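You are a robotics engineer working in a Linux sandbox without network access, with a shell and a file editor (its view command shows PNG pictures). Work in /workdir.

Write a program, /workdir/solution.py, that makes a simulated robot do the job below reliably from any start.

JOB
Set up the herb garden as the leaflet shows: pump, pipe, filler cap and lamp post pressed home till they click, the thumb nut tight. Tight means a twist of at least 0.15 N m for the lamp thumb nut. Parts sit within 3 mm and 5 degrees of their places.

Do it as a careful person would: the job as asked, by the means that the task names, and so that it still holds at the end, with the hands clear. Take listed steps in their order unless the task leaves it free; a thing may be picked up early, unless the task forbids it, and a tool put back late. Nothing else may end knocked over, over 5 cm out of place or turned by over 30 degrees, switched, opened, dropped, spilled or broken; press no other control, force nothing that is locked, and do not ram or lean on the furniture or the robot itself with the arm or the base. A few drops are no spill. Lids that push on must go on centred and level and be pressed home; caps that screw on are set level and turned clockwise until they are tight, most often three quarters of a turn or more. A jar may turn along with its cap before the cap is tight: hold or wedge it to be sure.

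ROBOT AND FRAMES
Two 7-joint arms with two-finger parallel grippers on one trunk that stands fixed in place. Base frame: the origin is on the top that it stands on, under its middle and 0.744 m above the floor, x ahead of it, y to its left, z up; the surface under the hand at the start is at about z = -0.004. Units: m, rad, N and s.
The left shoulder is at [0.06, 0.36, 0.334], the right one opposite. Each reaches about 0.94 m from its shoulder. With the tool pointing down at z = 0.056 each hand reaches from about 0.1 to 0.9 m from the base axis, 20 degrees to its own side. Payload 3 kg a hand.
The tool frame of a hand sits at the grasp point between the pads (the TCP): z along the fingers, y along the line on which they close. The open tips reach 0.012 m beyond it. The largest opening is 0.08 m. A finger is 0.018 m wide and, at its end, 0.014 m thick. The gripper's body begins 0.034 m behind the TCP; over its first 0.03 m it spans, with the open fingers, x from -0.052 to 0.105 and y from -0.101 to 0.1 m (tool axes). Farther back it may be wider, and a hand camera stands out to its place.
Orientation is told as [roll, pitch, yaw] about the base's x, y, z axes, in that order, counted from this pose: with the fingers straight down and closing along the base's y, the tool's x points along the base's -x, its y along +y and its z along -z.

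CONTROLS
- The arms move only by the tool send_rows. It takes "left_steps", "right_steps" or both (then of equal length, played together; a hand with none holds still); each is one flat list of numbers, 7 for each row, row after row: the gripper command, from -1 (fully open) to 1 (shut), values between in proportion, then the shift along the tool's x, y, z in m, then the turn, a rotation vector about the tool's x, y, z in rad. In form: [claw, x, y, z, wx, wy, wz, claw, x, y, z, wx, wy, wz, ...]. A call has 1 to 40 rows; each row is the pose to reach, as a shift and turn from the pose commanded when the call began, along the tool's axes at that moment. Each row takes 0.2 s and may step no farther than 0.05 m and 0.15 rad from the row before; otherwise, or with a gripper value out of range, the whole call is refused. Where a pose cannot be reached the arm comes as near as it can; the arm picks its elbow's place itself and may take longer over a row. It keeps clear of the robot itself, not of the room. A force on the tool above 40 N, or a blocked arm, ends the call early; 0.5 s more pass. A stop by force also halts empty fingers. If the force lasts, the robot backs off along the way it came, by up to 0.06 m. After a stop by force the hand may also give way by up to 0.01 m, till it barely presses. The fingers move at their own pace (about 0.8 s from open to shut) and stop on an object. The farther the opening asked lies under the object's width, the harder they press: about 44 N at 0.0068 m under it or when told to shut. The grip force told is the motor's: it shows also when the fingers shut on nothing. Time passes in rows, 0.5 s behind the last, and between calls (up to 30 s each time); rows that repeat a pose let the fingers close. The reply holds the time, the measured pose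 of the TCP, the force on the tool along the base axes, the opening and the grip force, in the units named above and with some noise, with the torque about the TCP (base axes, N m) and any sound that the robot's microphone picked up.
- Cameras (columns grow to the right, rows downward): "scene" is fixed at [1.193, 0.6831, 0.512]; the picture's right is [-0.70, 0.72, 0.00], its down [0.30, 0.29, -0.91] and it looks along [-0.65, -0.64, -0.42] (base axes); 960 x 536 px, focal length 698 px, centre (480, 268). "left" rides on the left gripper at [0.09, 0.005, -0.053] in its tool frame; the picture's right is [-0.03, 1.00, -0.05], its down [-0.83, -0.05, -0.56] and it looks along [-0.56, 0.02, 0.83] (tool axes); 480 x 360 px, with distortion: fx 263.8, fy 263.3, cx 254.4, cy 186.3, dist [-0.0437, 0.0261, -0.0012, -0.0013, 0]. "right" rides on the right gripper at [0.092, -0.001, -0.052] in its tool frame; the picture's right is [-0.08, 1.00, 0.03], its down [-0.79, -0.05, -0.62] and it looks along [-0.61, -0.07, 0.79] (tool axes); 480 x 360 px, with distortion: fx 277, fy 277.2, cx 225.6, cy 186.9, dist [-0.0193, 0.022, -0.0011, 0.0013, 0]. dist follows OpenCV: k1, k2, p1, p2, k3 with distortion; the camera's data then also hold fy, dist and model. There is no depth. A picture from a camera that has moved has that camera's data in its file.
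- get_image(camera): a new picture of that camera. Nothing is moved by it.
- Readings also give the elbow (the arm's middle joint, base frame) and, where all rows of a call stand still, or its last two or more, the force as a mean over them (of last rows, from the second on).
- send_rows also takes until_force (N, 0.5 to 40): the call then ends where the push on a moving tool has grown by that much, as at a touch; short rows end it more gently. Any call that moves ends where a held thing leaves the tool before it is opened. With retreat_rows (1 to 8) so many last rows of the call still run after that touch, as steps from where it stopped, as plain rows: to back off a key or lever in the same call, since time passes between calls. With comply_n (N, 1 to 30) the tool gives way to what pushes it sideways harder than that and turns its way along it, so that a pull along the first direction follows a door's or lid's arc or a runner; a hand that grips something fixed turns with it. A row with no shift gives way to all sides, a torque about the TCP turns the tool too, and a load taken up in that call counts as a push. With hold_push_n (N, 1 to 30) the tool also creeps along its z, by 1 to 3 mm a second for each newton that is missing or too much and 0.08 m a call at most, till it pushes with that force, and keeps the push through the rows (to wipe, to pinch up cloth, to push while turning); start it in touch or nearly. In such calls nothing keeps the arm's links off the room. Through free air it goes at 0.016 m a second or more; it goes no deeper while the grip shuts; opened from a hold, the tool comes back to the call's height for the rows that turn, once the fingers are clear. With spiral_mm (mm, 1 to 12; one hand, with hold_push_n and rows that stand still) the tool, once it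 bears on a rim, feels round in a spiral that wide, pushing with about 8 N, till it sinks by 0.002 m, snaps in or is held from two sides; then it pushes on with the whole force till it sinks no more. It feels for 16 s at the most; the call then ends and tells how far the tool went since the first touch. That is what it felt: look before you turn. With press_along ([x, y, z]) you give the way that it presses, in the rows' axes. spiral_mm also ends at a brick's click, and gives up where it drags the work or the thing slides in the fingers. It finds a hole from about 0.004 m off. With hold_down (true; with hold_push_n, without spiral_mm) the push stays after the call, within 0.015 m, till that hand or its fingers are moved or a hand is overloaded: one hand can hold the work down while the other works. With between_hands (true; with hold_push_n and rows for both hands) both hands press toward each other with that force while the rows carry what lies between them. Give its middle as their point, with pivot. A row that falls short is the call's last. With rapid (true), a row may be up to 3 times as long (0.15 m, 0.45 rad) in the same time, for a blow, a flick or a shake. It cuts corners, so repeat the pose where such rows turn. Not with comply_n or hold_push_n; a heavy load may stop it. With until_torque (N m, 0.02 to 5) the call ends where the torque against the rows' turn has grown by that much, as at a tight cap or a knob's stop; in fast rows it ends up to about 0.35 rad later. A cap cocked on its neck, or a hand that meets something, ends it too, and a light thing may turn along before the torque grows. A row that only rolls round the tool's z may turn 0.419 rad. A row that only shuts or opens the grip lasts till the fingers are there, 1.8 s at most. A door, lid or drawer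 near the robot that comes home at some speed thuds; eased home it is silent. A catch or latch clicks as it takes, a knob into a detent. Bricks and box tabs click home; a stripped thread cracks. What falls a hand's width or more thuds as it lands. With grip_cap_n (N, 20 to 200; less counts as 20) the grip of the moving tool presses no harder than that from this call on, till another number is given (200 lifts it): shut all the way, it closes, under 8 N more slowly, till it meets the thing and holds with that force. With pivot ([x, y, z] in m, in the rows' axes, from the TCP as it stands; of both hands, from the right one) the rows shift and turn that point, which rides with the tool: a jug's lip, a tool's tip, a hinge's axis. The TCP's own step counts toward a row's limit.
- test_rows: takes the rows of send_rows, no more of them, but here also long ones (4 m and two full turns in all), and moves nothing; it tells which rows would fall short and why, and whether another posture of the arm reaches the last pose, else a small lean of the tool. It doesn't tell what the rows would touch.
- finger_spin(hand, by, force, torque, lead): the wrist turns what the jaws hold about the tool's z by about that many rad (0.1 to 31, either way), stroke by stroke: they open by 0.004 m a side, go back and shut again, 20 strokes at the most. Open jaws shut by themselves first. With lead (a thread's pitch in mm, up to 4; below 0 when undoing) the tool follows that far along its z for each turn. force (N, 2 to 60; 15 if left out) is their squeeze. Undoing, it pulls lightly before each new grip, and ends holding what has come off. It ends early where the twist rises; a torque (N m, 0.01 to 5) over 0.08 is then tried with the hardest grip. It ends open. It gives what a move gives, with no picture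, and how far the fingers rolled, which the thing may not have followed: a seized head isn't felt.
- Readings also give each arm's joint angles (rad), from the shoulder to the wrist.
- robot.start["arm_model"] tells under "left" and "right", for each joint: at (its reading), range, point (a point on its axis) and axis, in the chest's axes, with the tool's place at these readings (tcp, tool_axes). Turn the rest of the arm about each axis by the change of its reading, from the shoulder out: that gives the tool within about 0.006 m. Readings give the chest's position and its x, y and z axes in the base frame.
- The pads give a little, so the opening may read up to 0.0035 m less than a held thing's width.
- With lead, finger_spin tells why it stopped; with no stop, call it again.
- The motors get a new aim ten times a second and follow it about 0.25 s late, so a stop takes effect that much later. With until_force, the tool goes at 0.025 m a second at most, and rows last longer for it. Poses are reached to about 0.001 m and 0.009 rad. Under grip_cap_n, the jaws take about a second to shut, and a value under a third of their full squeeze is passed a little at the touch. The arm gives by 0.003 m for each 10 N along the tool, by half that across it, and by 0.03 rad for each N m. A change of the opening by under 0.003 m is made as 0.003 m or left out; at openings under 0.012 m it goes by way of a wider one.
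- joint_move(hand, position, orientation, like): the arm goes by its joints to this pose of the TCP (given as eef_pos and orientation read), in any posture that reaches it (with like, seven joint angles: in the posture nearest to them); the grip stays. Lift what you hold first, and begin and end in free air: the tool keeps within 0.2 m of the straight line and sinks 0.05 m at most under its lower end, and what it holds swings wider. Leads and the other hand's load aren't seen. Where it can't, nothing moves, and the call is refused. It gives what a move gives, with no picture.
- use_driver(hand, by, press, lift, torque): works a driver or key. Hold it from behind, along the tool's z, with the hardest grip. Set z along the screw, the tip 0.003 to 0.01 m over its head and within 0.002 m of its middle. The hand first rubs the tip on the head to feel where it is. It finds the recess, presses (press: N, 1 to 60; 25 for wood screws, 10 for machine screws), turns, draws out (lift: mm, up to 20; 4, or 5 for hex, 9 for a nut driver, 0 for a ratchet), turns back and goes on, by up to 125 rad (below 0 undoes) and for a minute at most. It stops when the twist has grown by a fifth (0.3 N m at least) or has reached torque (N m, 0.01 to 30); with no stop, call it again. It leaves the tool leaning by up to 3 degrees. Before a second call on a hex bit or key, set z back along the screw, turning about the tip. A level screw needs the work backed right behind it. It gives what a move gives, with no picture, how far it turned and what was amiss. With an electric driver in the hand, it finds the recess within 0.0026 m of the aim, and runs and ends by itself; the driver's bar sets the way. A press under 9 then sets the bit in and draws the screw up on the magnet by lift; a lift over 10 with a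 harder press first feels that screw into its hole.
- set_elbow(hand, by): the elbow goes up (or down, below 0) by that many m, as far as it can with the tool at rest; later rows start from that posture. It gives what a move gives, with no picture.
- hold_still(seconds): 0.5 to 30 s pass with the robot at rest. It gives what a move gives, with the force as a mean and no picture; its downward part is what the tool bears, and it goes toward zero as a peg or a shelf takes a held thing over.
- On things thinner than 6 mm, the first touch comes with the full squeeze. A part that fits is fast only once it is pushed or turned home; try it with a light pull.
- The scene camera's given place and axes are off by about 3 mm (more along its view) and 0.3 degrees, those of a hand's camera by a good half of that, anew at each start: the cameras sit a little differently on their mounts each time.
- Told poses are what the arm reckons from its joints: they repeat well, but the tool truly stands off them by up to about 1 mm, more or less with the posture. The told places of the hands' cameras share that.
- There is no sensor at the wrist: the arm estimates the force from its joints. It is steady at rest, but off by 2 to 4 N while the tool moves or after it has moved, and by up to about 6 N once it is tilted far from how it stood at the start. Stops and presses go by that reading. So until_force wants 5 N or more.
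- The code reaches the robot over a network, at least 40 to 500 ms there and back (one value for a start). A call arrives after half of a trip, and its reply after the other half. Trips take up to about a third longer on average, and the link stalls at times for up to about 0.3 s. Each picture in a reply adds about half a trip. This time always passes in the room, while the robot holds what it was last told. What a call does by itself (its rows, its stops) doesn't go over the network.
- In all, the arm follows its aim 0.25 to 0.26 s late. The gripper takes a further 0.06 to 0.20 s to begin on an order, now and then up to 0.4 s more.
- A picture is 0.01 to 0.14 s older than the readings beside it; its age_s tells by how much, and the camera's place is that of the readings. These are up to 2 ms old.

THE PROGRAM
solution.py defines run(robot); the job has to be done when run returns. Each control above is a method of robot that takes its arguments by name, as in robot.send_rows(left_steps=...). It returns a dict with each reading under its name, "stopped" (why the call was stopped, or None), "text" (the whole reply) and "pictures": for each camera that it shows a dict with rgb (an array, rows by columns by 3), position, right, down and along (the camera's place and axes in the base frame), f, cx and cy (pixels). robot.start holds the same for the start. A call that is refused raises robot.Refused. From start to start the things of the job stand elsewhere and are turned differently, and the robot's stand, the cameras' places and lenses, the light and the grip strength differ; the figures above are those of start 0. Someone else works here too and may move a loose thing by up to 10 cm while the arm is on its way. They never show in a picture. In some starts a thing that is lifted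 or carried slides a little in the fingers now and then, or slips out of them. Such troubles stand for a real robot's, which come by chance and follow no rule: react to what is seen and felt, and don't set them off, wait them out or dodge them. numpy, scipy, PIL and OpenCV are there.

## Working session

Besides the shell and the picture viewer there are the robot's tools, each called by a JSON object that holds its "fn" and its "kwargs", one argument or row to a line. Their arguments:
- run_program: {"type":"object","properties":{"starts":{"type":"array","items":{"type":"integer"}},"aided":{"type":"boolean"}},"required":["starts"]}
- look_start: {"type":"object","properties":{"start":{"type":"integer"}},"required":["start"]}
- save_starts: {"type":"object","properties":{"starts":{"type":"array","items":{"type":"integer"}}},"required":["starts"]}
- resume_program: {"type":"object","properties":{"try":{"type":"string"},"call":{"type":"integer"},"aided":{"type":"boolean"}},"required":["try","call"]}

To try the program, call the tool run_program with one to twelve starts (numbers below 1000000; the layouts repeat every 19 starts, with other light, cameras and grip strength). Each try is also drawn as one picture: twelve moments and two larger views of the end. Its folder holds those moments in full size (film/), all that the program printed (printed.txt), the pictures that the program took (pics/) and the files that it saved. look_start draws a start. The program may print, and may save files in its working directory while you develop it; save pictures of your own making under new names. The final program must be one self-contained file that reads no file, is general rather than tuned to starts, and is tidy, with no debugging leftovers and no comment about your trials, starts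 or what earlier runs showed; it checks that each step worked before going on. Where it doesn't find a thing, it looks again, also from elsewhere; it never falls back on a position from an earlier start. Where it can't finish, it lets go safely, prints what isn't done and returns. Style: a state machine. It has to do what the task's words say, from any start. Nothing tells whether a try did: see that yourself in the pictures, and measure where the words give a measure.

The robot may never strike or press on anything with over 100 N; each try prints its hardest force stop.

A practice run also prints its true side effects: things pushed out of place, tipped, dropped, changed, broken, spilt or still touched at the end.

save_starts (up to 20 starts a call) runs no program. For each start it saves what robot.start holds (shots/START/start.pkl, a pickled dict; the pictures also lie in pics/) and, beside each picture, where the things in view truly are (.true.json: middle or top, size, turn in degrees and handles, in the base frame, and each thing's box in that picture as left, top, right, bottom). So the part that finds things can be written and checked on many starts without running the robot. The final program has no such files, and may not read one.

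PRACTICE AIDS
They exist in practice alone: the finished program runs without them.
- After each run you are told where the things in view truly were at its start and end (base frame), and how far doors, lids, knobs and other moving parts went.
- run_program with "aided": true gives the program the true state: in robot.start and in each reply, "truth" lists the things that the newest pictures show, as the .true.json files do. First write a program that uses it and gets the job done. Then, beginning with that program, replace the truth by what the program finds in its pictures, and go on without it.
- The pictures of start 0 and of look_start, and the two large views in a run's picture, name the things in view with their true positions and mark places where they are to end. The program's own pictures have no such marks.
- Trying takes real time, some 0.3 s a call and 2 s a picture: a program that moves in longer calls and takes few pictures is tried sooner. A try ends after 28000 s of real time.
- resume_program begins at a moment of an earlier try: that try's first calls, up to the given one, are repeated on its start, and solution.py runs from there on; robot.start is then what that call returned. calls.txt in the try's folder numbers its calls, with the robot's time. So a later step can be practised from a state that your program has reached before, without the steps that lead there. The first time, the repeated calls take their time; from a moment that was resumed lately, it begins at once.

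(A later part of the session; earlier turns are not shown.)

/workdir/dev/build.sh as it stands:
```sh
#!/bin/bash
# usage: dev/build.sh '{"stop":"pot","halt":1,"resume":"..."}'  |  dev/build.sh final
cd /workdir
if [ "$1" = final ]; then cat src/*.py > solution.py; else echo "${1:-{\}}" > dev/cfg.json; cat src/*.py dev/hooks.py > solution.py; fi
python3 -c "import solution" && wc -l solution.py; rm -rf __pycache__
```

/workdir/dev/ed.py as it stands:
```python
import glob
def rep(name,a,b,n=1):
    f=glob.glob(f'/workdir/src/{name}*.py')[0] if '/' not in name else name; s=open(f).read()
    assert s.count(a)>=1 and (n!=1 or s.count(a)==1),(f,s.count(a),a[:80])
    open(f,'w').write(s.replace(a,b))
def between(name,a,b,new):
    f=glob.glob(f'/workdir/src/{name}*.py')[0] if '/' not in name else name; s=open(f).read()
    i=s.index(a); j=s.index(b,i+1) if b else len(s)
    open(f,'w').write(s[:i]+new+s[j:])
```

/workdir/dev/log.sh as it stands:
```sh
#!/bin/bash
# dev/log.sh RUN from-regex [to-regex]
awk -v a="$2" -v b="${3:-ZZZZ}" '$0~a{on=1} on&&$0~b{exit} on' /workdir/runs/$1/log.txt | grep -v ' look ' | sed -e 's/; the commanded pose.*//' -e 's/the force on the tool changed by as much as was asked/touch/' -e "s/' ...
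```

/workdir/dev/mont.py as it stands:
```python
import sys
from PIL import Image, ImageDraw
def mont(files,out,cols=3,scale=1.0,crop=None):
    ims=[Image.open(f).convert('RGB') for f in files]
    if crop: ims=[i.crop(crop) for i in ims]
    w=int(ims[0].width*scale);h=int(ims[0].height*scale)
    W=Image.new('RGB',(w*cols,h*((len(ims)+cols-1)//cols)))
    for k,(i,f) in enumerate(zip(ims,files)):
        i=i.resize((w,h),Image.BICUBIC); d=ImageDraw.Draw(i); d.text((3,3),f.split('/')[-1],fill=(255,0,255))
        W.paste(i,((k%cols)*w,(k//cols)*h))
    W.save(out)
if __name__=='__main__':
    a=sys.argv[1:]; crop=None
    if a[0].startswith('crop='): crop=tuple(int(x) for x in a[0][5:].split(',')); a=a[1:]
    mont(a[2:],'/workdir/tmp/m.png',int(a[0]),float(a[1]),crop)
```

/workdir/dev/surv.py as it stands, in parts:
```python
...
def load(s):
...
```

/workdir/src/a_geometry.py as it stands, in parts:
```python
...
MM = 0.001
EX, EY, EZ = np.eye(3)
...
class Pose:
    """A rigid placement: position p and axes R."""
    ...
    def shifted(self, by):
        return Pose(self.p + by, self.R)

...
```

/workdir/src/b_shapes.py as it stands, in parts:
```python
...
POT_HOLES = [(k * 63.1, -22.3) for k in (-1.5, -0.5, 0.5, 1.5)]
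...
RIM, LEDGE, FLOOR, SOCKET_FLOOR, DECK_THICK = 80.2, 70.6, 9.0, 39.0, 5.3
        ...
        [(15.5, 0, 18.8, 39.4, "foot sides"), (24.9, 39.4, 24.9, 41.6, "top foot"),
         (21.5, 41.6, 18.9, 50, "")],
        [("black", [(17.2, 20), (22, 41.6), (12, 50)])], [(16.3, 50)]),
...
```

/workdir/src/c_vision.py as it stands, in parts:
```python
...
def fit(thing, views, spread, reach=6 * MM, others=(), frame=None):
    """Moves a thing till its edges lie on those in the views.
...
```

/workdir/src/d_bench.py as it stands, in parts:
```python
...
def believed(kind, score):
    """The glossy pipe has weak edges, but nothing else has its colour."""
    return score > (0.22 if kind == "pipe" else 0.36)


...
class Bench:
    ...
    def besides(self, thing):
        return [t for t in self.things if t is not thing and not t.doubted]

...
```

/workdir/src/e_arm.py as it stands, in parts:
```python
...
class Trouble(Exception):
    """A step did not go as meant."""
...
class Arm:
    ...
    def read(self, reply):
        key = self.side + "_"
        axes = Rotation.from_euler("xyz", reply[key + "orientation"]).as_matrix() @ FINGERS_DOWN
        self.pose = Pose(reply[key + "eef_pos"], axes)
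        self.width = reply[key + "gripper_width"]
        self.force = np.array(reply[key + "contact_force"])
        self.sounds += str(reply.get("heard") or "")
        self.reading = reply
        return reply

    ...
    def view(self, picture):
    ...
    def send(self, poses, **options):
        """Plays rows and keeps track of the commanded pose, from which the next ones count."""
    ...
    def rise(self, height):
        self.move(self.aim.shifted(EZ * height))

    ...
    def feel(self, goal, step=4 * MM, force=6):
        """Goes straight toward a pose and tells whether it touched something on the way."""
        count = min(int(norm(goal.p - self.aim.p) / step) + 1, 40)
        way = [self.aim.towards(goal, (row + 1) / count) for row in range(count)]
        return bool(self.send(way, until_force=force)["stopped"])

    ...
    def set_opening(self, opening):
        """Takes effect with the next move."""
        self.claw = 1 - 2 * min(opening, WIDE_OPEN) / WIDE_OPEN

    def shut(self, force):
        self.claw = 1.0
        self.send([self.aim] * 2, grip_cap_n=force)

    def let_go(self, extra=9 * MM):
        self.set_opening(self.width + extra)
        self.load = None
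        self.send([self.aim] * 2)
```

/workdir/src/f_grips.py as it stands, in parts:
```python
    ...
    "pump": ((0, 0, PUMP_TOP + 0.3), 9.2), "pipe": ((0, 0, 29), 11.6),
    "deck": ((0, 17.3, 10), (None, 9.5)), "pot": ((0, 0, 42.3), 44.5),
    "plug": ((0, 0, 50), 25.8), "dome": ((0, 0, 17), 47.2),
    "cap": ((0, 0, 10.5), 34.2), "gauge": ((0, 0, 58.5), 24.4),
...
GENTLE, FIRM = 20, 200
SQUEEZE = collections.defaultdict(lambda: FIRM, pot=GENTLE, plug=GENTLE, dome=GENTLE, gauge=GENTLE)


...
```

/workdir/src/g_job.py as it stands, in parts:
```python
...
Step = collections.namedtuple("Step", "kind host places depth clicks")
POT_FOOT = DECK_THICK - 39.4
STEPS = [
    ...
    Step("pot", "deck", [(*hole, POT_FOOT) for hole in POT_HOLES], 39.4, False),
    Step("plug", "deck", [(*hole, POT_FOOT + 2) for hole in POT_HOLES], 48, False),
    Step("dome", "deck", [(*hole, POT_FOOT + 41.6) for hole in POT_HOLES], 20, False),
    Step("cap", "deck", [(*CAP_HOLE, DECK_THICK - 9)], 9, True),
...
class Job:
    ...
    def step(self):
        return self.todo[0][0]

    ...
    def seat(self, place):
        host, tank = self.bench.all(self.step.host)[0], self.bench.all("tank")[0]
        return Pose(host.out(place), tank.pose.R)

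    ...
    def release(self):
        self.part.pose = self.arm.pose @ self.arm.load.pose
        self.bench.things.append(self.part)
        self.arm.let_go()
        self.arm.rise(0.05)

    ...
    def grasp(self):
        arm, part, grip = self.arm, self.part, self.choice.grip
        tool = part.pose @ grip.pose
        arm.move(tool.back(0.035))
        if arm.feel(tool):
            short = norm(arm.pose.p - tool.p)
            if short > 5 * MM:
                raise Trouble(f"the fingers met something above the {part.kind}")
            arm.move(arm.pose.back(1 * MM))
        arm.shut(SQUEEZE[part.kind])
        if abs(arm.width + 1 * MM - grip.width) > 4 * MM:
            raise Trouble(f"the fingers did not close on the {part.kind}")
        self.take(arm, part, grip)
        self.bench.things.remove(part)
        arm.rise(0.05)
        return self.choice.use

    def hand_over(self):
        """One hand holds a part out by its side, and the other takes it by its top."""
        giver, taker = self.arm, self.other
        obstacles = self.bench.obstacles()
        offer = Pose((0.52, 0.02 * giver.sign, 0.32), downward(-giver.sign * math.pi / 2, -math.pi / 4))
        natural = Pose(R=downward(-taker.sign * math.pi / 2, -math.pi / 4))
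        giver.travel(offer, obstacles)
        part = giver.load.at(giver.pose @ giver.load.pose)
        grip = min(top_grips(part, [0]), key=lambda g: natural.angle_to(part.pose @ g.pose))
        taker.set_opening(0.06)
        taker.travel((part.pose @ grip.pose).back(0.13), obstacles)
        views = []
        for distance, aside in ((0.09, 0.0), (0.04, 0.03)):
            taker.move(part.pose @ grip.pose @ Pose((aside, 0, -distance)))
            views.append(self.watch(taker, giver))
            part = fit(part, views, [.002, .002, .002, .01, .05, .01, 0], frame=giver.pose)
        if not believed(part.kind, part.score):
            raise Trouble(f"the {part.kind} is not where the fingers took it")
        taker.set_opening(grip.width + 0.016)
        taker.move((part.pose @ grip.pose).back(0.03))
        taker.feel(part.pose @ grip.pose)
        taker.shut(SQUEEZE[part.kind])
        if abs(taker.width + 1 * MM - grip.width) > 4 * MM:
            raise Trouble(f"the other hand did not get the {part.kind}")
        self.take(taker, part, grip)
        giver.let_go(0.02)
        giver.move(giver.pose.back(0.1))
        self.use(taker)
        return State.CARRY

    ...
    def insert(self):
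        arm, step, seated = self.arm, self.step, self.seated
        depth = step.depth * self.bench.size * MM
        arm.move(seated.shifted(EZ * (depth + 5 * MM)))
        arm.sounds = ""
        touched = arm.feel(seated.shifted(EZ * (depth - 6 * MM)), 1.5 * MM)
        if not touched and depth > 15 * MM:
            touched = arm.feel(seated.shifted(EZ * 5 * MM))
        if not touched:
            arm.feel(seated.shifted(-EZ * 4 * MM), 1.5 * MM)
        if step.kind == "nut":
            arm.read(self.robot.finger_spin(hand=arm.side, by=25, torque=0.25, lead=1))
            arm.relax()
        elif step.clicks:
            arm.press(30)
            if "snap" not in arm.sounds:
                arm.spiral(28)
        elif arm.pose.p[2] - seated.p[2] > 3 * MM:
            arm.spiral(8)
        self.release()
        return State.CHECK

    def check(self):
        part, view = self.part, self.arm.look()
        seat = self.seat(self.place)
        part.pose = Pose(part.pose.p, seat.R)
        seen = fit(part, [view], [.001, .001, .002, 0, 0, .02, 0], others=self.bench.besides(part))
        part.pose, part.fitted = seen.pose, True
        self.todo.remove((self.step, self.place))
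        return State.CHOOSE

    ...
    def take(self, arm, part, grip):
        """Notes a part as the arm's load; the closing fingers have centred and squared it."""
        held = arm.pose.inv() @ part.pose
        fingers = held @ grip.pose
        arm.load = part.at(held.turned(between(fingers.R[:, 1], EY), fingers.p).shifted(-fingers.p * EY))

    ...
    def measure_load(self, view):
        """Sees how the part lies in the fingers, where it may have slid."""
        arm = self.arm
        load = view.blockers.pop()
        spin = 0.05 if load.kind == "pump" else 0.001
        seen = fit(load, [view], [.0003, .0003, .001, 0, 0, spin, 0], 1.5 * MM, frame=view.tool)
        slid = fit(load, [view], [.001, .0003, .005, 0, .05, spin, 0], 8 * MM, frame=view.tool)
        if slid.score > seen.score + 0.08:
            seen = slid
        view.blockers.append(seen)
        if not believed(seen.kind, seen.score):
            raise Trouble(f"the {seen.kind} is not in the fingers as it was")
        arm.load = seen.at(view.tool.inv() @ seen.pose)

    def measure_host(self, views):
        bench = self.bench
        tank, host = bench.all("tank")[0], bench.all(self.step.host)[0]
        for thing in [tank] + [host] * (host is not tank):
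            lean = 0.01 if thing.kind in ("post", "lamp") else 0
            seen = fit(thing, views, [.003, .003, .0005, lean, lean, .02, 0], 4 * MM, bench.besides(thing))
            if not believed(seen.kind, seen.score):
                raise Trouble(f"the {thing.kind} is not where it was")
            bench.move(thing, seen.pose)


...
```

```bash
cd /workdir && dev/log.sh 013_start3 '^INSERT pump' | cut -c1-170
```

```text
INSERT pump call 38 t79 wall0
    seated(377.7,-80.1,57.7) polar(-0.95,0.54,0.06,0.00,-0.00,-1.24) seat(377.1,-80.2,4.0)
  39 t80 L n3  p(377.7,-80.4,71.8) F(-0,1,2) w8.2 g25
  40 t82 L n8 {uf: 6} p(378.0,-80.4,61.2) F(-1,1,0) w8.2 g25
  41 t84 L n6 {uf: 6} p(378.0,-80.5,58.3) F(0,1,2) w8.2 g25 >> stopped in row 5: touch
  42 t88 L n26 {uf: 30} p(377.1,-80.3,56.1) F(-1,2,2) w8.2 g25 >> heard: snap stopped in row 15: touch
  43 t89 L n2  p(378.6,-80.6,56.3) F(0,1,2) w17.2 g0
  44 t91 L n4  p(377.6,-80.4,106.2) F(2,-1,0) w17.2 g0
CHECK pump call 44 t91 wall14
    fit check pump s0.66 d(-0.3,0.2,-0.2) a(0,0,0) -> p(376.0,-80.1,2.2)
CHOOSE pipe call 45 t91 wall14
APPROACH pipe call 45 t91 wall14
  47 t94 L n10  p(541.7,214.8,159.6) F(-0,-0,2) w60.2 g0
    fit settle pipe s0.76 d(1.0,1.2,0) a(0,0,-0.2) -> p(562.1,228.7,8.8) tilt96.4
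  50 t97 L n7  p(552.1,221.6,60.2) F(0,2,2) w33.2 g0
    fit settle pipe s0.80 d(0.1,-0.2,1.3) a(0.4,-0.5,0.2) -> p(562.1,228.5,10.2) tilt97.4
GRASP pipe call 51 t97 wall20
    choice left cost0.2 hand_over w18.8 open33 gc0.0 tool(557.5,225.3,13.0) polar(-0.26,0.52,0.01,0.10,-0.08,-1.47)
  52 t99 L n3  p(554.0,222.7,47.9) F(-0,1,2) w33.2 g0
  53 t101 L n9 {uf: 6} p(557.5,225.8,12.9) F(-0,0,2) w33.2 g0
  54 t102 L n2 {grip_cap_n: 200} p(557.4,225.7,13.1) F(1,-0,2) w17.8 g25
  55 t104 L n4  p(557.1,225.9,63.3) F(0,0,0) w17.8 g25
HAND_OVER pipe call 55 t104 wall27
  56 t108 L n15  p(518.9,19.9,320.0) F(3,-0,-0) w17.8 g25
  57 t111 R n12  p(516.9,-96.6,435.0) F(-1,-1,1) w60.0 g0
  58 t113 R n3  p(516.8,-69.7,406.5) F(-1,-0,2) w60.0 g0
    fit hand_over pipe s0.67 d(0.3,0.2,1.5) a(0,-0.7,0) -> p(519.1,21.0,312.7) tilt44.0
  60 t115 R n4  p(517.9,-56.8,349.7) F(-1,-1,1) w60.0 g0
    fit hand_over pipe s0.68 d(-1.2,0,0.6) a(0,0,0) -> p(519.1,19.8,313.2) tilt44.0
  62 t116 R n3  p(518.3,-29.3,363.4) F(-0,1,-0) w27.0 g0
  63 t118 R n8 {uf: 6} p(517.9,-8.2,342.7) F(0,-0,0) w27.0 g0
  64 t120 R n2 {grip_cap_n: 200} p(518.3,-8.3,341.8) F(2,-1,0) w10.6 g25
  65 t121 L n2  p(519.4,20.6,319.9) F(2,0,-1) w37.8 g0
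  66 t123 L n5  p(518.6,92.2,390.6) F(1,-0,0) w37.8 g0
  67 t126 L n11  p(419.2,420.3,329.9) F(2,0,2) w37.8 g0
CARRY pipe call 67 t126 wall58
  68 t130 R n16  p(375.8,-80.1,191.8) F(1,-2,0) w10.6 g25
    fit load pipe s0.72 d(0,-0.2,-0.2) a(0,0,0) -> p(375.4,-80.2,151.6) tilt0.1
    fit load pipe s0.72 d(0.1,-0.2,-0.3) a(0,0,0) -> p(375.4,-80.2,151.7) tilt0.2
    fit host tank s0.75 d(-0.1,-1.2,0) a(0,0,-0.1) -> p(398.0,-22.1,-4.8)
    fit host pump s0.64 d(0.4,0.1,0) a(0,0,-0.4) -> p(376.2,-81.2,2.2)
  70 t132 R n5  p(376.0,-81.9,106.0) F(1,-1,-0) w10.6 g25
    fit load pipe s0.67 d(0.1,0.1,-0.1) a(0,0,0) -> p(375.8,-81.9,65.8) tilt0.1
    fit load pipe s0.68 d(-0.1,0.1,0) a(0,0.4,0) -> p(375.9,-81.8,65.8) tilt0.5
    fit host tank s0.78 d(-0.2,0,-0.3) a(0,0,0) -> p(397.9,-22.1,-5.1)
    fit host pump s0.67 d(0,-0.1,0.1) a(0,0,0.1) -> p(376.0,-81.2,2.0)
INSERT pipe call 71 t132 wall67
    seated(376.2,-81.3,81.5) polar(0.72,0.42,0.08,-0.00,-0.00,1.80) seat(376.0,-81.2,41.7)
  72 t133 R n3  p(375.8,-82.1,95.7) F(1,0,-0) w10.6 g24
  73 t136 R n8 {uf: 6} p(375.9,-81.1,85.1) F(2,-2,1) w10.6 g24
  74 t137 R n5 {uf: 6} p(376.0,-81.1,84.7) F(0,-1,2) w10.6 g25 >> stopped in row 2: touch
  75 t141 R n26 {uf: 30} p(376.8,-81.5,81.6) F(2,1,1) w10.9 g25 >> heard: snap stopped in row 16: touch
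  76 t142 R n2  p(375.7,-81.1,81.5) F(0,-0,1) w19.9 g0
  77 t144 R n4  p(375.6,-81.2,131.5) F(1,-0,0) w19.9 g0
CHECK pipe call 77 t144 wall82
    fit check pipe s0.76 d(0,0.2,1.9) a(0,0,0) -> p(376.7,-81.2,43.7)
CHOOSE deck call 78 t144 wall83
APPROACH deck call 78 t144 wall83
  80 t148 R n16  p(458.2,-417.4,170.6) F(1,1,1) w59.9 g0
    fit settle deck s0.90 d(0.2,0.1,-0.3) a(0,0,0) -> p(461.5,-433.3,-0.9)
  83 t150 R n7  p(459.1,-417.0,70.5) F(0,-1,1) w22.9 g0
    fit settle deck s0.86 d(0.4,0.2,-0.1) a(0,0,0) -> p(461.9,-433.2,-1.0)
GRASP deck call 84 t150 wall89
    choice right cost0.1 carry w9.3 open23 gc0.0 tool(460.3,-416.3,20.8) polar(-0.14,0.40,0.02,-0.00,0.00,-0.55)
  85 t152 R n3  p(460.0,-417.0,55.3) F(0,-2,2) w22.9 g0
  86 t154 R n9 {uf: 6} p(460.3,-416.1,20.4) F(0,-2,1) w22.9 g0
  87 t156 R n2 {grip_cap_n: 200} p(460.2,-416.2,20.3) F(1,-2,2) w8.9 g24
  88 t157 R n4  p(459.5,-415.8,70.5) F(1,1,-1) w9.0 g25
CARRY deck call 88 t157 wall96
  89 t162 R n17  p(529.6,0.7,284.0) F(1,-2,-0) w9.0 g25
    fit load deck s0.78 d(0,0.3,-0.4) a(0,0,0) -> p(546.0,3.3,262.7) tilt0.3
    fit load deck s0.80 d(-0.1,0.3,-0.4) a(0,0.1,0) -> p(546.0,3.3,262.8) tilt0.4
    fit host tank s0.67 d(0.6,-1.0,0) a(0,0,-0.3) -> p(398.4,-23.2,-5.1)
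  91 t164 R n10  p(382.2,-26.6,118.4) F(-0,-1,-0) w9.0 g24
    fit load deck s0.72 d(-0.2,0,0) a(0,0,0) -> p(398.0,-23.2,97.3) tilt0.3
    fit load deck s0.75 d(-0.2,0,0) a(0,0.2,0) -> p(398.0,-23.3,97.4) tilt0.4
    fit host tank s0.68 d(0,-0.3,0.5) a(0,0,-0.4) -> p(398.4,-23.6,-4.6)
INSERT deck call 92 t164 wall106
    seated(382.1,-26.5,85.4) polar(0.80,0.46,0.09,-0.00,0.00,0.14) seat(398.4,-23.6,64.4)
  93 t166 R n3  p(382.2,-26.1,109.2) F(0,-1,-1) w9.0 g25
  94 t168 R n8 {uf: 6} p(382.2,-26.1,98.4) F(1,-0,-0) w9.0 g25
  95 t170 R n3 {uf: 6} p(381.8,-25.3,91.0) F(-1,2,-0) w9.0 g25
  96 t172 R n7 {uf: 6} p(381.9,-25.8,84.8) F(-0,-0,1) w9.0 g25 >> stopped in row 7: touch
  97 t173 R n2  p(382.4,-26.4,85.0) F(0,-1,1) w18.0 g0
  98 t174 R n4  p(382.0,-26.7,134.9) F(1,-0,1) w18.0 g0
CHECK deck call 98 t174 wall118
    fit check deck s0.82 d(-0.2,-0.1,-0.1) a(0,0,0.4) -> p(398.1,-22.9,63.7)
CHOOSE pot call 99 t174 wall119
APPROACH pot call 99 t174 wall121
  101 t181 R n10  p(527.0,-329.3,201.6) F(0,-1,1) w60.4 g0
    fit settle pot s0.81 d(0.5,0.2,0) a(0,0,0) -> p(526.5,-329.4,-1.3)
  104 t183 R n4  p(526.6,-328.9,101.2) F(-0,-0,2) w57.4 g0
    fit settle pot s0.82 d(0,-0.1,0.1) a(0,0,0) -> p(526.5,-329.5,-1.2)
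GRASP pot call 105 t183 wall128
    choice right cost0.1 carry w43.5 open57 gc0.0 tool(526.5,-329.5,52.1) polar(0.07,0.47,0.05,-0.00,0.00,0.20)
  106 t185 R n3  p(526.3,-329.0,86.7) F(1,0,1) w57.4 g0
  107 t187 R n9 {uf: 6} p(526.3,-329.3,51.8) F(-0,1,-0) w57.4 g0
  108 t189 R n2 {grip_cap_n: 20} p(526.3,-329.3,52.2) F(0,0,-0) w35.8 g19
!! TROUBLE the fingers did not close on the pot
```

```bash
cd /workdir && dev/log.sh 008_start3 '^APPROACH pot' | cut -c1-170;  dev/log.sh 009_start3 '^APPROACH pot' | cut -c1-170; ls runs/013_start3/pics | tail -4; python3 - <<'E'
import cv2,glob
f=sorted(glob.glob('runs/013_start3/pics/*right.png'))[-1]
im=cv2.imread(f); ov=cv2.imread('runs/013_start3/ov/0105_pot.jpg')
a=cv2.resize(im[100:290,130:330],None,fx=4,fy=4,interpolation=cv2.INTER_CUBIC)
a=cv2.convertScaleAbs(a,alpha=2.2)
b=cv2.resize(ov[200:580,260:660],None,fx=2,fy=2)
cv2.imwrite('tmp/m.png',cv2.hconcat([a,b]))
E
```

```text
APPROACH pot call 99 t179 wall235
  100 t184 L n10  p(418.7,419.8,329.0) F(-0,0,1) w79.6 g0
  102 t188 R n10  p(525.6,-330.5,201.5) F(-0,-0,2) w59.9 g0
    fit settle pot s0.84 d(0.7,-0.1,0) a(0,0,0) -> p(526.7,-329.6,-0.9)
  105 t190 R n4  p(526.1,-330.0,100.9) F(1,-1,1) w50.9 g0
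    fit settle pot s0.83 d(-0.1,0,0.3) a(0,0,0) -> p(526.6,-329.6,-0.6)
GRASP pot call 106 t190 wall244
    choice right cost0.1 carry w36.9 open51 gc0.0 tool(526.6,-329.6,51.9) polar(0.07,0.47,0.05,0.00,0.00,0.20)
  107 t191 R n3  p(526.3,-330.4,86.7) F(1,-0,1) w50.9 g0
  108 t194 R n9 {uf: 6} p(526.2,-329.7,50.9) F(1,-1,2) w50.9 g0
  109 t195 R n2 {grip_cap_n: 20} p(526.3,-329.7,51.1) F(1,-1,2) w44.0 g18
!! TROUBLE the fingers did not close on the pot
124_right.json
124_right.png
127_right.json
127_right.png
```

View /workdir/tmp/m.png

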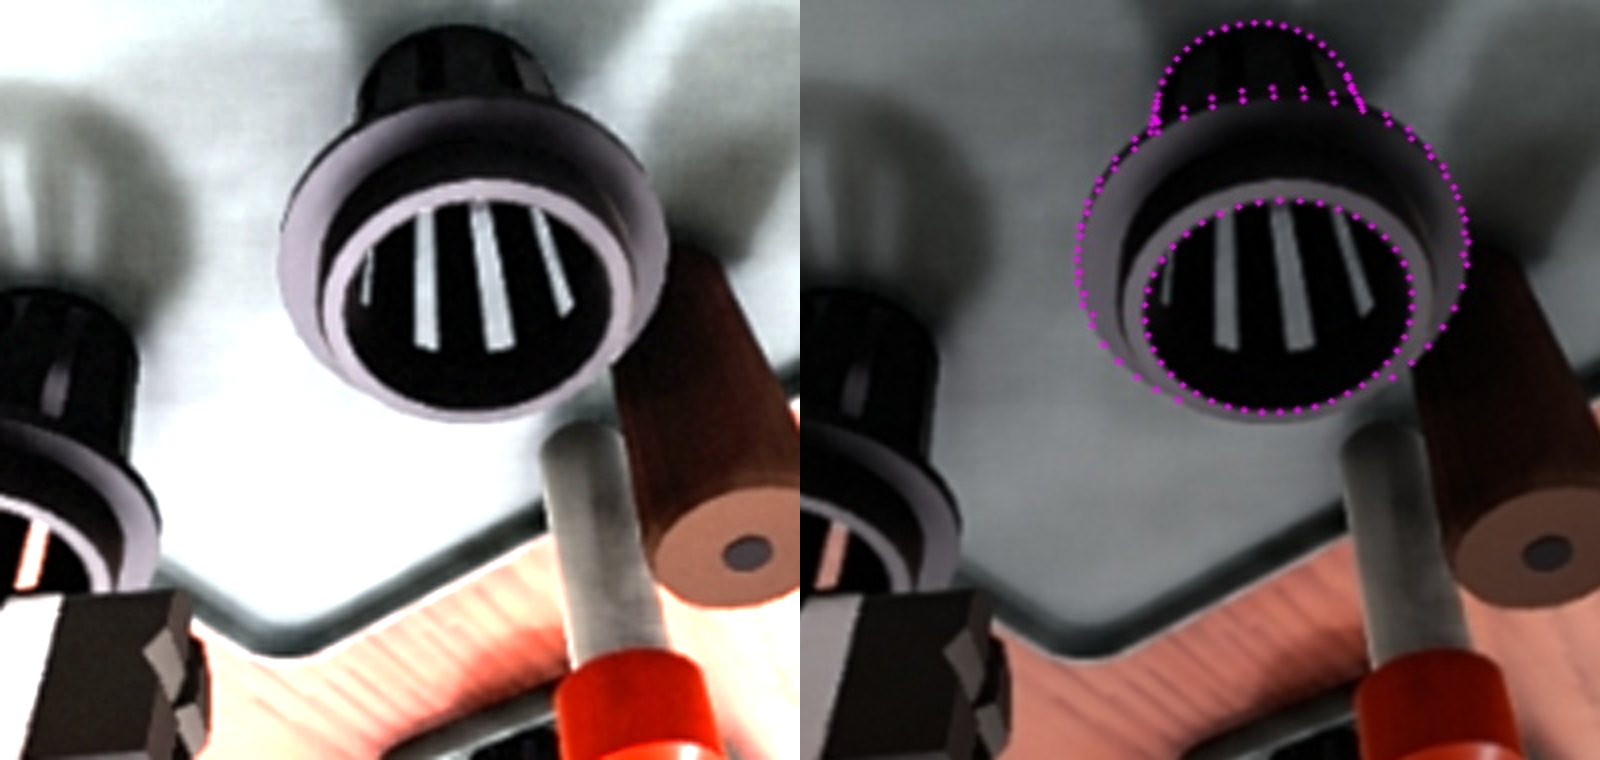

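```bash
cd /workdir && cat > tmp/p.py <<'E'
import sys; sys.path.insert(0,'dev')
from ed import *
rep('b','''(21.5, 41.6, 18.9, 50, "")]''','''(18.9, 41.6, 18.9, 50, "")]''')
rep('f','''"pot": ((0, 0, 42.3), 44.5)''','''"pot": ((0, 0, 43), 37.8)''')
E
python3 tmp/p.py && dev/build.sh '{"halt":1,"stop":"cap","resume":"/workdir/runs/013_start3/st/0099_choose_pot.pkl"}'; head -3 runs/013_start3/calls.txt; tail -2 runs/013_start3/calls.txt
```

```text
1663 solution.py
1 2.4 s send_rows
2 4.9 s send_rows
3 5.0 s get_image
107 187.1 s send_rows
108 189.0 s send_rows
```

{"fn": "resume_program", "kwargs": {
  "try": "013_start3",
  "call": 99,
  "aided": true
}}

```text
start 3: the program ran to its end; ended at 325 s after 95 calls; force stops 0; side effects: hg sponge2 is still touched; picture: runs/014_start3/film.png
truly, at the start (base frame, m): herb garden tank middle [0.383, -0.024, 0.034], turned 100.0 degrees; planting deck middle [0.462, -0.432, 0.013], turned 6.0 degrees; net pot middle [0.614, -0.163, 0.023], turned -139.0 degrees; seed plug middle [0.667, 0.175, 0.028]; sprouting dome middle [0.626, -0.025, 0.017], turned 169.0 degrees; net pot middle [0.527, -0.328, 0.023], turned 53.0 degrees; seed plug middle [0.516, -0.279, 0.028]; sprouting dome middle [0.345, -0.328, 0.017], turned 125.0 degrees; net pot middle [0.61, -0.33, 0.023], turned -32.0 degrees; seed plug middle [0.445, -0.274, 0.028]; sprouting dome middle [0.427, -0.321, 0.017], turned -80.0 degrees; net pot middle [0.607, 0.035, 0.023], turned 104.0 degrees; seed plug middle [0.31, -0.195, 0.024]; sprouting dome middle [0.627, -0.088, 0.017], turned -109.0 degrees; water gauge middle [0.546, -0.254, 0.035], turned -18.0 degrees; grow lamp middle [0.501, 0.322, 0.009], turned 178.0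 degrees
truly, at the end (base frame, m): herb garden tank middle [0.383, -0.024, 0.034], turned 100.0 degrees; planting deck middle [0.397, -0.022, 0.078], turned 100.0 degrees; net pot middle [0.413, 0.011, 0.056], turned -159.0 degrees; seed plug middle [0.667, 0.175, 0.028]; sprouting dome middle [0.626, -0.025, 0.017], turned 169.0 degrees; net pot middle [0.422, -0.049, 0.056], turned 19.0 degrees; seed plug middle [0.516, -0.279, 0.028]; sprouting dome middle [0.345, -0.328, 0.017], turned 125.0 degrees; net pot middle [0.434, -0.11, 0.056], turned -22.0 degrees; seed plug middle [0.445, -0.274, 0.028]; sprouting dome middle [0.427, -0.321, 0.017], turned -80.0 degrees; net pot middle [0.401, 0.073, 0.056], turned 147.0 degrees; seed plug middle [0.31, -0.195, 0.024]; sprouting dome middle [0.627, -0.088, 0.017], turned -109.0 degrees; water gauge middle [0.546, -0.254, 0.035], turned -18.0 degrees; grow lamp middle [0.501, 0.322, 0.009], turned 178.0 degrees
grasp: the fingers did not close on the plug
```

```bash
cd /workdir && dev/log.sh 014_start3 '^GRASP pot' | cut -c1-170 | awk '/^CHOOSE/{n++} n==0||n>=4||/INSERT|seated|touch|check|hold_push/'
```

```text
GRASP pot call 105 t184 wall13
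    choice right cost0.1 carry w36.9 open51 gc0.0 tool(526.4,-329.8,53.4) polar(0.06,0.47,0.05,-0.00,0.00,0.20)
  106 t186 R n3  p(526.5,-329.5,87.9) F(1,-0,0) w51.4 g0
  107 t189 R n9 {uf: 6} p(526.8,-329.3,53.5) F(1,-2,2) w51.4 g0
  108 t190 R n2 {grip_cap_n: 20} p(526.7,-329.4,53.5) F(0,-2,2) w35.8 g18
  109 t192 R n4  p(526.2,-329.6,102.9) F(0,-1,1) w35.8 g18
CARRY pot call 109 t192 wall21
  110 t196 R n13  p(424.5,-50.3,222.3) F(1,-0,2) w35.8 g18
    fit load pot s0.58 d(-0.7,-0.3,0.7) a(0,0,0) -> p(425.0,-50.6,167.3) tilt0.2
    fit load pot s0.69 d(-1.6,-0.1,1.4) a(0,-0.3,0) -> p(425.9,-50.0,166.5) tilt0.3
    fit host tank s0.89 d(-0.8,0.8,-0.3) a(0,0,0.7) -> p(397.7,-22.6,-4.9)
    fit host deck s0.85 d(0.7,-1.0,0.4) a(0,0,-0.7) -> p(397.9,-22.9,63.8)
  112 t198 R n5  p(423.6,-50.6,138.7) F(-0,-1,2) w35.8 g18
    fit load pot s0.58 d(-0.1,0,0.1) a(0,0,0) -> p(425.1,-50.3,83.3) tilt0.2
    fit load pot s0.59 d(-0.5,0,0.4) a(0,-0.6,0) -> p(425.9,-49.9,82.9) tilt0.6
    fit host tank s0.90 d(0.2,0,-0.1) a(0,0,0.1) -> p(397.8,-22.6,-5.0)
    fit host deck s0.87 d(0,0,0.2) a(0,0,0) -> p(398.1,-22.8,63.9)
INSERT pot call 113 t198 wall31
    seated(423.4,-50.1,86.3) polar(0.71,0.48,0.09,0.00,0.00,-1.06) seat(424.7,-49.7,30.6)
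  114 t200 R n3  p(423.4,-50.7,129.8) F(-0,-1,2) w35.8 g18
  115 t202 R n8 {uf: 6} p(423.0,-50.1,118.8) F(0,0,1) w35.8 g18
  116 t204 R n7 {uf: 6} p(423.1,-50.0,91.4) F(0,-2,1) w35.8 g17
  117 t206 R n7 {uf: 6} p(423.8,-49.5,86.1) F(0,-2,1) w35.8 g18 >> stopped in row 7: touch
  118 t207 R n2  p(423.3,-50.0,86.0) F(0,-2,1) w44.8 g0
  119 t209 R n4  p(422.8,-50.4,136.1) F(1,-2,0) w44.8 g0
CHECK pot call 119 t209 wall47
    fit check pot s0.88 d(-1.3,-1.2,0.4) a(0,0,0) -> p(423.6,-50.1,30.8)
INSERT pot call 134 t230 wall74
    seated(414.4,10.6,86.3) polar(0.81,0.51,0.09,0.00,0.00,-0.90) seat(414.2,10.8,31.4)
  138 t238 R n7 {uf: 6} p(414.5,10.1,85.8) F(0,-1,-1) w36.6 g19 >> stopped in row 7: touch
    fit check pot s0.86 d(-0.5,0,0.2) a(0,0,0) -> p(414.0,10.1,31.2)
INSERT pot call 155 t261 wall117
    seated(433.6,-111.1,86.5) polar(0.59,0.45,0.09,0.09,-0.23,-0.42) seat(434.5,-110.0,30.3)
  159 t269 R n7 {uf: 6} p(433.4,-110.7,87.3) F(-0,-1,2) w35.5 g18 >> stopped in row 6: touch
    fit check pot s0.88 d(0.1,-1.0,0.3) a(0,0,0) -> p(434.2,-110.5,31.4)
INSERT pot call 177 t295 wall159
    seated(402.4,73.7,87.1) polar(-0.70,0.45,0.09,0.02,-0.25,0.87) seat(402.8,73.5,31.5)
  181 t303 L n7 {uf: 6} p(402.7,73.3,86.5) F(1,-0,2) w35.3 g18 >> stopped in row 7: touch
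    fit check pot s0.70 d(-0.5,0,-0.1) a(0,0,0) -> p(402.6,73.1,30.8)
CHOOSE plug call 184 t306 wall179
APPROACH plug call 184 t306 wall181
  185 t312 L n12  p(420.9,419.8,329.0) F(0,0,1) w44.3 g0
  187 t316 R n10  p(443.9,-273.3,210.0) F(0,-0,1) w60.5 g0
    fit settle plug s0.80 d(0.7,0.3,0) a(0,0,0) -> p(445.0,-274.5,-1.2)
  190 t319 R n7  p(445.0,-273.8,110.2) F(1,-1,2) w39.5 g0
    fit settle plug s0.82 d(0,0.1,0.1) a(0,0,0) -> p(445.0,-274.4,-1.2)
GRASP plug call 191 t319 wall192
    choice right cost0.1 carry w25.2 open39 gc0.0 tool(445.0,-274.4,59.7) polar(0.22,0.39,0.06,0.00,-0.00,0.04)
  192 t321 R n3  p(444.9,-273.9,94.7) F(1,-1,1) w39.5 g0
  193 t323 R n9 {uf: 6} p(444.8,-274.1,59.8) F(0,-0,1) w39.5 g0
  194 t325 R n2 {grip_cap_n: 20} p(444.9,-274.2,60.0) F(1,-1,1) w5.8 g19
!! TROUBLE the fingers did not close on the plug
```

```bash
cd /workdir && cat > tmp/p.py <<'E'
import sys; sys.path.insert(0,'dev')
from ed import *
rep('e','''    def shut(self, force):
        self.claw = 1.0
        self.send([self.aim] * 2, grip_cap_n=force)
''','''    def shut(self, force, opening=0.0):
        self.set_opening(opening)
        self.send([self.aim] * 2, grip_cap_n=force)
''')
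rep('e','''        self.width = reply[key + "gripper_width"]
''','''        self.width, self.squeeze = reply[key + "gripper_width"], reply[key + "grip_force"]
''')
rep('g','''        arm.shut(SQUEEZE[part.kind])
        if abs(arm.width + 1 * MM - grip.width) > 4 * MM:
            raise Trouble(f"the fingers did not close on the {part.kind}")
        self.take(arm, part, grip)
''','''        self.take(arm, part, grip)
''')
rep('g','''        taker.shut(SQUEEZE[part.kind])
        if abs(taker.width + 1 * MM - grip.width) > 4 * MM:
            raise Trouble(f"the other hand did not get the {part.kind}")
''','')
rep('g','''        """Notes a part as the arm's load; the closing fingers have centred and squared it."""
''','''        """Closes the fingers, which centre and square the part, and notes it as the arm's load."""
        if part.kind == "plug":
            arm.shut(GENTLE, grip.width - SPONGE_PINCH)
        else:
            arm.shut(SQUEEZE[part.kind])
            if abs(arm.width + 1 * MM - grip.width) > 4 * MM:
                raise Trouble(f"the fingers did not close on the {part.kind}")
''')
rep('f','''SQUEEZE = collections.defaultdict(lambda: FIRM, pot=GENTLE, plug=GENTLE, dome=GENTLE, gauge=GENTLE)
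''','''SQUEEZE = collections.defaultdict(lambda: FIRM, pot=GENTLE, dome=GENTLE, gauge=GENTLE)
SPONGE_PINCH = 7 * MM
''')
between('g','''        spin = 0.05 if load.kind''','''        view.blockers.append(seen)''','''        spin = 0.05 if load.kind == "pump" else 0.001
        seen = fit(load, [view], [.0001, .0002, .0003, 0, 0, spin, 0], 1.5 * MM, frame=view.tool)
        for across in (.0001, .002):
            slid = fit(load, [view], [across, .0002, .005, 0, .05, spin, 0], 8 * MM, frame=view.tool)
            if slid.score > seen.score + 0.12:
                seen = slid
''')
E
python3 tmp/p.py && dev/build.sh '{"halt":1,"stop":"cap","resume":"/workdir/runs/014_start3/st/0184_choose_plug.pkl"}'
```

```text
1665 solution.py
```

{"fn": "resume_program", "kwargs": {
  "try": "014_start3",
  "call": 184,
  "aided": true
}}

```text
start 3: the program ran to its end; ended at 362 s after 34 calls; force stops 0; side effects: hg sponge1 is still touched; picture: runs/015_start3/film.png
truly, at the start (base frame, m): herb garden tank middle [0.383, -0.024, 0.034], turned 100.0 degrees; planting deck middle [0.462, -0.432, 0.013], turned 6.0 degrees; net pot middle [0.614, -0.163, 0.023], turned -139.0 degrees; seed plug middle [0.667, 0.175, 0.028]; sprouting dome middle [0.626, -0.025, 0.017], turned 169.0 degrees; net pot middle [0.527, -0.328, 0.023], turned 53.0 degrees; seed plug middle [0.516, -0.279, 0.028]; sprouting dome middle [0.345, -0.328, 0.017], turned 125.0 degrees; net pot middle [0.61, -0.33, 0.023], turned -32.0 degrees; seed plug middle [0.445, -0.274, 0.028]; sprouting dome middle [0.427, -0.321, 0.017], turned -80.0 degrees; net pot middle [0.607, 0.035, 0.023], turned 104.0 degrees; seed plug middle [0.31, -0.195, 0.024]; sprouting dome middle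 [0.627, -0.088, 0.017], turned -109.0 degrees; water gauge middle [0.546, -0.254, 0.035], turned -18.0 degrees; grow lamp middle [0.501, 0.322, 0.009], turned 178.0 degrees
truly, at the end (base frame, m): herb garden tank middle [0.383, -0.024, 0.034], turned 100.0 degrees; planting deck middle [0.397, -0.022, 0.078], turned 100.0 degrees; net pot middle [0.413, 0.011, 0.056], turned -159.0 degrees; seed plug middle [0.667, 0.175, 0.028]; sprouting dome middle [0.626, -0.025, 0.017], turned 169.0 degrees; net pot middle [0.423, -0.048, 0.056], turned 18.0 degrees; seed plug middle [0.435, -0.111, 0.211]; sprouting dome middle [0.345, -0.328, 0.017], turned 125.0 degrees; net pot middle [0.434, -0.11, 0.056], turned -22.0 degrees; seed plug middle [0.423, -0.048, 0.065]; sprouting dome middle [0.427, -0.321, 0.017], turned -80.0 degrees; net pot middle [0.401, 0.073, 0.056], turned 147.0 degrees; seed plug middle [0.31, -0.195, 0.024]; sprouting dome middle [0.627, -0.088, 0.017], turned -109.0 degrees; water gauge middle [0.546, -0.254, 0.035], turned -18.0 degrees; grow lamp middle [0.501, 0.322, 0.009], turned 178.0 degrees
carry: the plug is not in the fingers as it was
```

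```bash
cd /workdir && dev/log.sh 015_start3 '^GRASP plug' | cut -c1-170; ls runs/015_start3/ov | grep plug; python3 dev/mont.py 2 0.8 runs/015_start3/ov/0197_plug.jpg runs/015_start3/ov/0218_plug.jpg
```

```text
GRASP plug call 191 t318 wall13
    choice right cost0.1 carry w25.2 open39 gc0.0 tool(445.0,-274.6,59.7) polar(0.22,0.39,0.06,0.00,0.00,0.04)
  192 t320 R n3  p(445.1,-274.1,95.3) F(0,-1,1) w39.5 g0
  193 t322 R n9 {uf: 6} p(444.9,-274.1,60.2) F(2,-1,1) w39.5 g0
  194 t324 R n2 {grip_cap_n: 20} p(444.8,-274.0,60.3) F(2,-1,1) w17.0 g2
  195 t325 R n4  p(444.9,-273.9,110.4) F(-0,-0,1) w17.0 g2
CARRY plug call 195 t325 wall21
  196 t328 R n12  p(423.9,-47.6,242.1) F(1,-1,0) w17.0 g2
    fit load plug s0.39 d(0,-0.1,0.2) a(0,0,0) -> p(424.0,-48.2,180.4) tilt0.2
    fit load plug s0.42 d(0,-0.1,0.6) a(0,-0.6,0) -> p(424.0,-47.6,179.9) tilt0.5
    fit load plug s0.41 d(-0.3,-0.1,0.7) a(0,-0.4,0) -> p(424.0,-47.5,179.8) tilt0.2
    fit host tank s0.92 d(0.9,-1.4,-0.1) a(0,0,-0.3) -> p(398.0,-22.8,-4.7)
    fit host deck s0.83 d(0.1,-0.4,0.5) a(0,0,0.5) -> p(398.0,-23.2,65.3)
  198 t330 R n5  p(424.6,-49.4,158.4) F(1,-1,1) w17.0 g2
    fit load plug s0.40 d(0,-0.1,0.2) a(0,0,0) -> p(424.8,-49.9,95.6) tilt0.2
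    fit load plug s0.42 d(0,-0.1,0.6) a(0,-0.5,0) -> p(424.9,-49.3,95.1) tilt0.4
    fit load plug s0.42 d(0,-0.1,0.5) a(0,-0.5,0) -> p(424.9,-49.3,95.2) tilt0.4
    fit host tank s0.90 d(0,0.2,-0.3) a(0,0,0.1) -> p(398.0,-22.5,-5.0)
    fit host deck s0.83 d(0.3,-0.7,0.6) a(0,0,-0.2) -> p(398.3,-23.7,65.6)
INSERT plug call 199 t330 wall31
    seated(424.9,-49.9,96.0) polar(0.70,0.48,0.10,-0.00,0.00,-0.01) seat(425.0,-50.4,34.2)
  200 t332 R n3  p(425.5,-50.0,148.5) F(-0,-1,0) w17.0 g2
  201 t334 R n8 {uf: 6} p(425.4,-49.9,137.0) F(-0,-0,1) w17.0 g3
  202 t337 R n9 {uf: 6} p(424.9,-49.6,101.5) F(-0,-0,1) w17.0 g2
  203 t339 R n7 {uf: 6} p(424.9,-49.5,92.7) F(-1,-1,3) w17.0 g2
  204 t340 R n2  p(425.3,-49.7,92.7) F(-0,-0,4) w25.8 g0
  205 t341 R n4  p(424.6,-50.2,142.9) F(1,-1,2) w26.2 g1
CHECK plug call 205 t341 wall72
    fit check plug s0.00 d(1.9,-0.6,-0.5) a(0,0,0) -> p(427.3,-50.4,30.4)
CHOOSE plug call 206 t341 wall72
APPROACH plug call 206 t341 wall74
  208 t347 R n9  p(514.9,-279.3,209.3) F(1,-0,1) w60.1 g0
    fit settle plug s0.79 d(0.8,0.5,0) a(0,0,0) -> p(516.3,-279.9,-1.1)
  211 t351 R n7  p(516.4,-279.8,110.1) F(-1,0,1) w39.4 g0
    fit settle plug s0.80 d(-0.1,0.2,-0.3) a(0,0,0) -> p(516.2,-279.7,-1.5)
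GRASP plug call 212 t351 wall90
    choice right cost0.0 carry w25.2 open39 gc0.0 tool(516.2,-279.7,59.4) polar(0.17,0.46,0.06,0.00,-0.00,0.09)
  213 t353 R n3  p(515.7,-279.6,94.3) F(-1,-0,2) w39.4 g0
  214 t355 R n9 {uf: 6} p(515.3,-279.7,59.2) F(-0,-2,1) w39.4 g0
  215 t357 R n2 {grip_cap_n: 20} p(515.3,-279.8,59.2) F(0,-2,1) w17.4 g2
  216 t359 R n4  p(515.4,-279.6,109.0) F(1,-1,1) w17.4 g2
CARRY plug call 216 t359 wall99
  217 t362 R n11  p(435.2,-111.8,242.4) F(0,-0,2) w17.4 g2
    fit load plug s0.34 d(0,-0.3,0.2) a(0,0,0) -> p(435.5,-110.9,181.4) tilt0.3
    fit load plug s0.34 d(0,-0.2,-5.0) a(0,3.9,0) -> p(435.0,-115.0,186.7) tilt3.6
    fit load plug s0.33 d(0.6,-0.2,-5.3) a(0,3.4,0) -> p(435.0,-115.1,186.9) tilt3.2
!! TROUBLE the plug is not in the fingers as it was
0188_plug.jpg
0191_plug.jpg
0197_plug.jpg
0197_plugb.jpg
0199_plug.jpg
0199_plugb.jpg
0206_plug.jpg
0209_plug.jpg
0212_plug.jpg
0218_plug.jpg
0218_plugb.jpg
```

View /workdir/tmp/m.png

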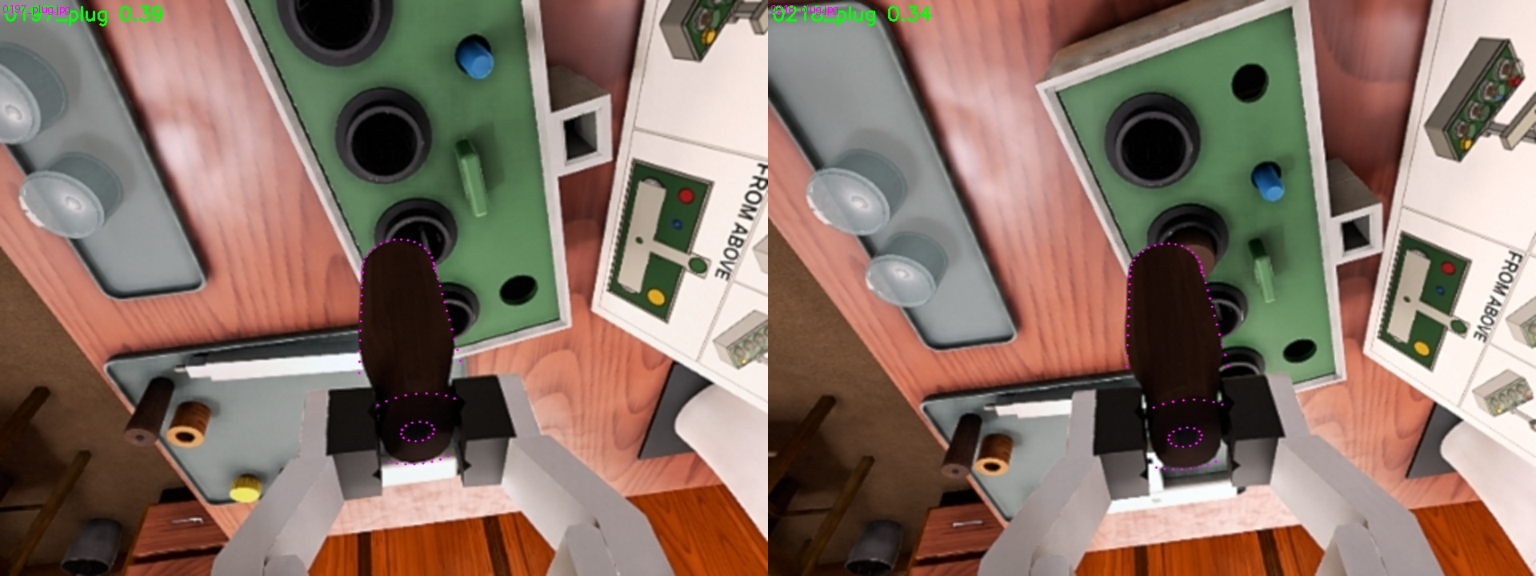

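```bash
cd /workdir
cat > tmp/p.py <<'E'
import sys; sys.path.insert(0,'dev')
from ed import *
rep('g','POT_FOOT = DECK_THICK - 39.4','POT_FOOT = DECK_THICK - 38.9')
rep('g','POT_FOOT + 2) for hole in POT_HOLES], 48,','POT_FOOT + 4.5) for hole in POT_HOLES], 45.5,')
rep('g','POT_FOOT + 41.6) for hole in POT_HOLES], 20,','POT_FOOT + 41.6) for hole in POT_HOLES], 23,')
rep('f','"plug": ((0, 0, 50), 25.8)','"plug": ((0, 0, 48.5), 25.8)')
rep('g','''        self.arm.let_go()
        self.arm.rise(0.05)''','''        self.arm.let_go(9 * MM + SPONGE_PINCH * (self.part.kind == "plug"))
        self.arm.rise(0.05)''')
rep('g','''        if not believed(seen.kind, seen.score):
            raise Trouble(f"the {seen.kind} is not in''','''        if seen.score < 0.2:
            raise Trouble(f"the {seen.kind} is not in''')
rep('g','''            seen = fit(thing, views, [.003, .003, .0005, lean, lean, .02, 0], 4 * MM, bench.besides(thing))
''','''            spread = [.003, .003, .0005, 0, 0, .02, 0] if thing is tank else [.001, .001, 0, lean, lean, .01, 0]
            seen = fit(thing, views, spread, 4 * MM, bench.besides(thing))
''')
rep('g','''            arm.feel(seated.shifted(-EZ * 4 * MM), 1.5 * MM)
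''','''            arm.feel(seated.shifted(-EZ * (1 if step.kind == "plug" else 4) * MM), 1.5 * MM)
''')
rep('g','''        part.pose = Pose(part.pose.p, seat.R)
''','''        part.pose = seat
''')
E
python3 tmp/p.py && dev/build.sh '{"halt":1,"stop":"post","resume":"/workdir/runs/014_start3/st/0184_choose_plug.pkl"}'
```

```text
1666 solution.py
```

{"fn": "resume_program", "kwargs": {
  "try": "014_start3",
  "call": 184,
  "aided": true
}}

```text
start 3: the program ran to its end; ended at 569 s after 177 calls; force stops 0; side effects: none; picture: runs/016_start3/film.png
truly, at the start (base frame, m): herb garden tank middle [0.383, -0.024, 0.034], turned 100.0 degrees; planting deck middle [0.462, -0.432, 0.013], turned 6.0 degrees; net pot middle [0.614, -0.163, 0.023], turned -139.0 degrees; seed plug middle [0.667, 0.175, 0.028]; sprouting dome middle [0.626, -0.025, 0.017], turned 169.0 degrees; net pot middle [0.527, -0.328, 0.023], turned 53.0 degrees; seed plug middle [0.516, -0.279, 0.028]; sprouting dome middle [0.345, -0.328, 0.017], turned 125.0 degrees; net pot middle [0.61, -0.33, 0.023], turned -32.0 degrees; seed plug middle [0.445, -0.274, 0.028]; sprouting dome middle [0.427, -0.321, 0.017], turned -80.0 degrees; net pot middle [0.607, 0.035, 0.023], turned 104.0 degrees; seed plug middle [0.31, -0.195, 0.024]; sprouting dome middle [0.627, -0.088, 0.017], turned -109.0 degrees; water gauge middle [0.546, -0.254, 0.035], turned -18.0 degrees; grow lamp middle [0.501, 0.322, 0.009], turned 178.0 degrees
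truly, at the end (base frame, m): herb garden tank middle [0.383, -0.024, 0.034], turned 100.0 degrees; planting deck middle [0.397, -0.022, 0.078], turned 100.0 degrees; net pot middle [0.413, 0.011, 0.056], turned -159.0 degrees; seed plug middle [0.402, 0.072, 0.066]; sprouting dome middle [0.402, 0.072, 0.091], turned 164.0 degrees; net pot middle [0.424, -0.05, 0.056], turned 19.0 degrees; seed plug middle [0.434, -0.11, 0.065]; sprouting dome middle [0.434, -0.11, 0.091], turned 165.0 degrees; net pot middle [0.434, -0.11, 0.056], turned -21.0 degrees; seed plug middle [0.424, -0.05, 0.065]; sprouting dome middle [0.425, -0.049, 0.091], turned -10.0 degrees; net pot middle [0.402, 0.072, 0.056], turned 146.0 degrees; seed plug middle [0.413, 0.011, 0.065]; sprouting dome middle [0.412, 0.011, 0.091], turned -99.0 degrees; water gauge middle [0.546, -0.254, 0.035], turned -18.0 degrees; grow lamp middle [0.501, 0.322, 0.009], turned 178.0 degrees
choose: no cap is to be seen
```

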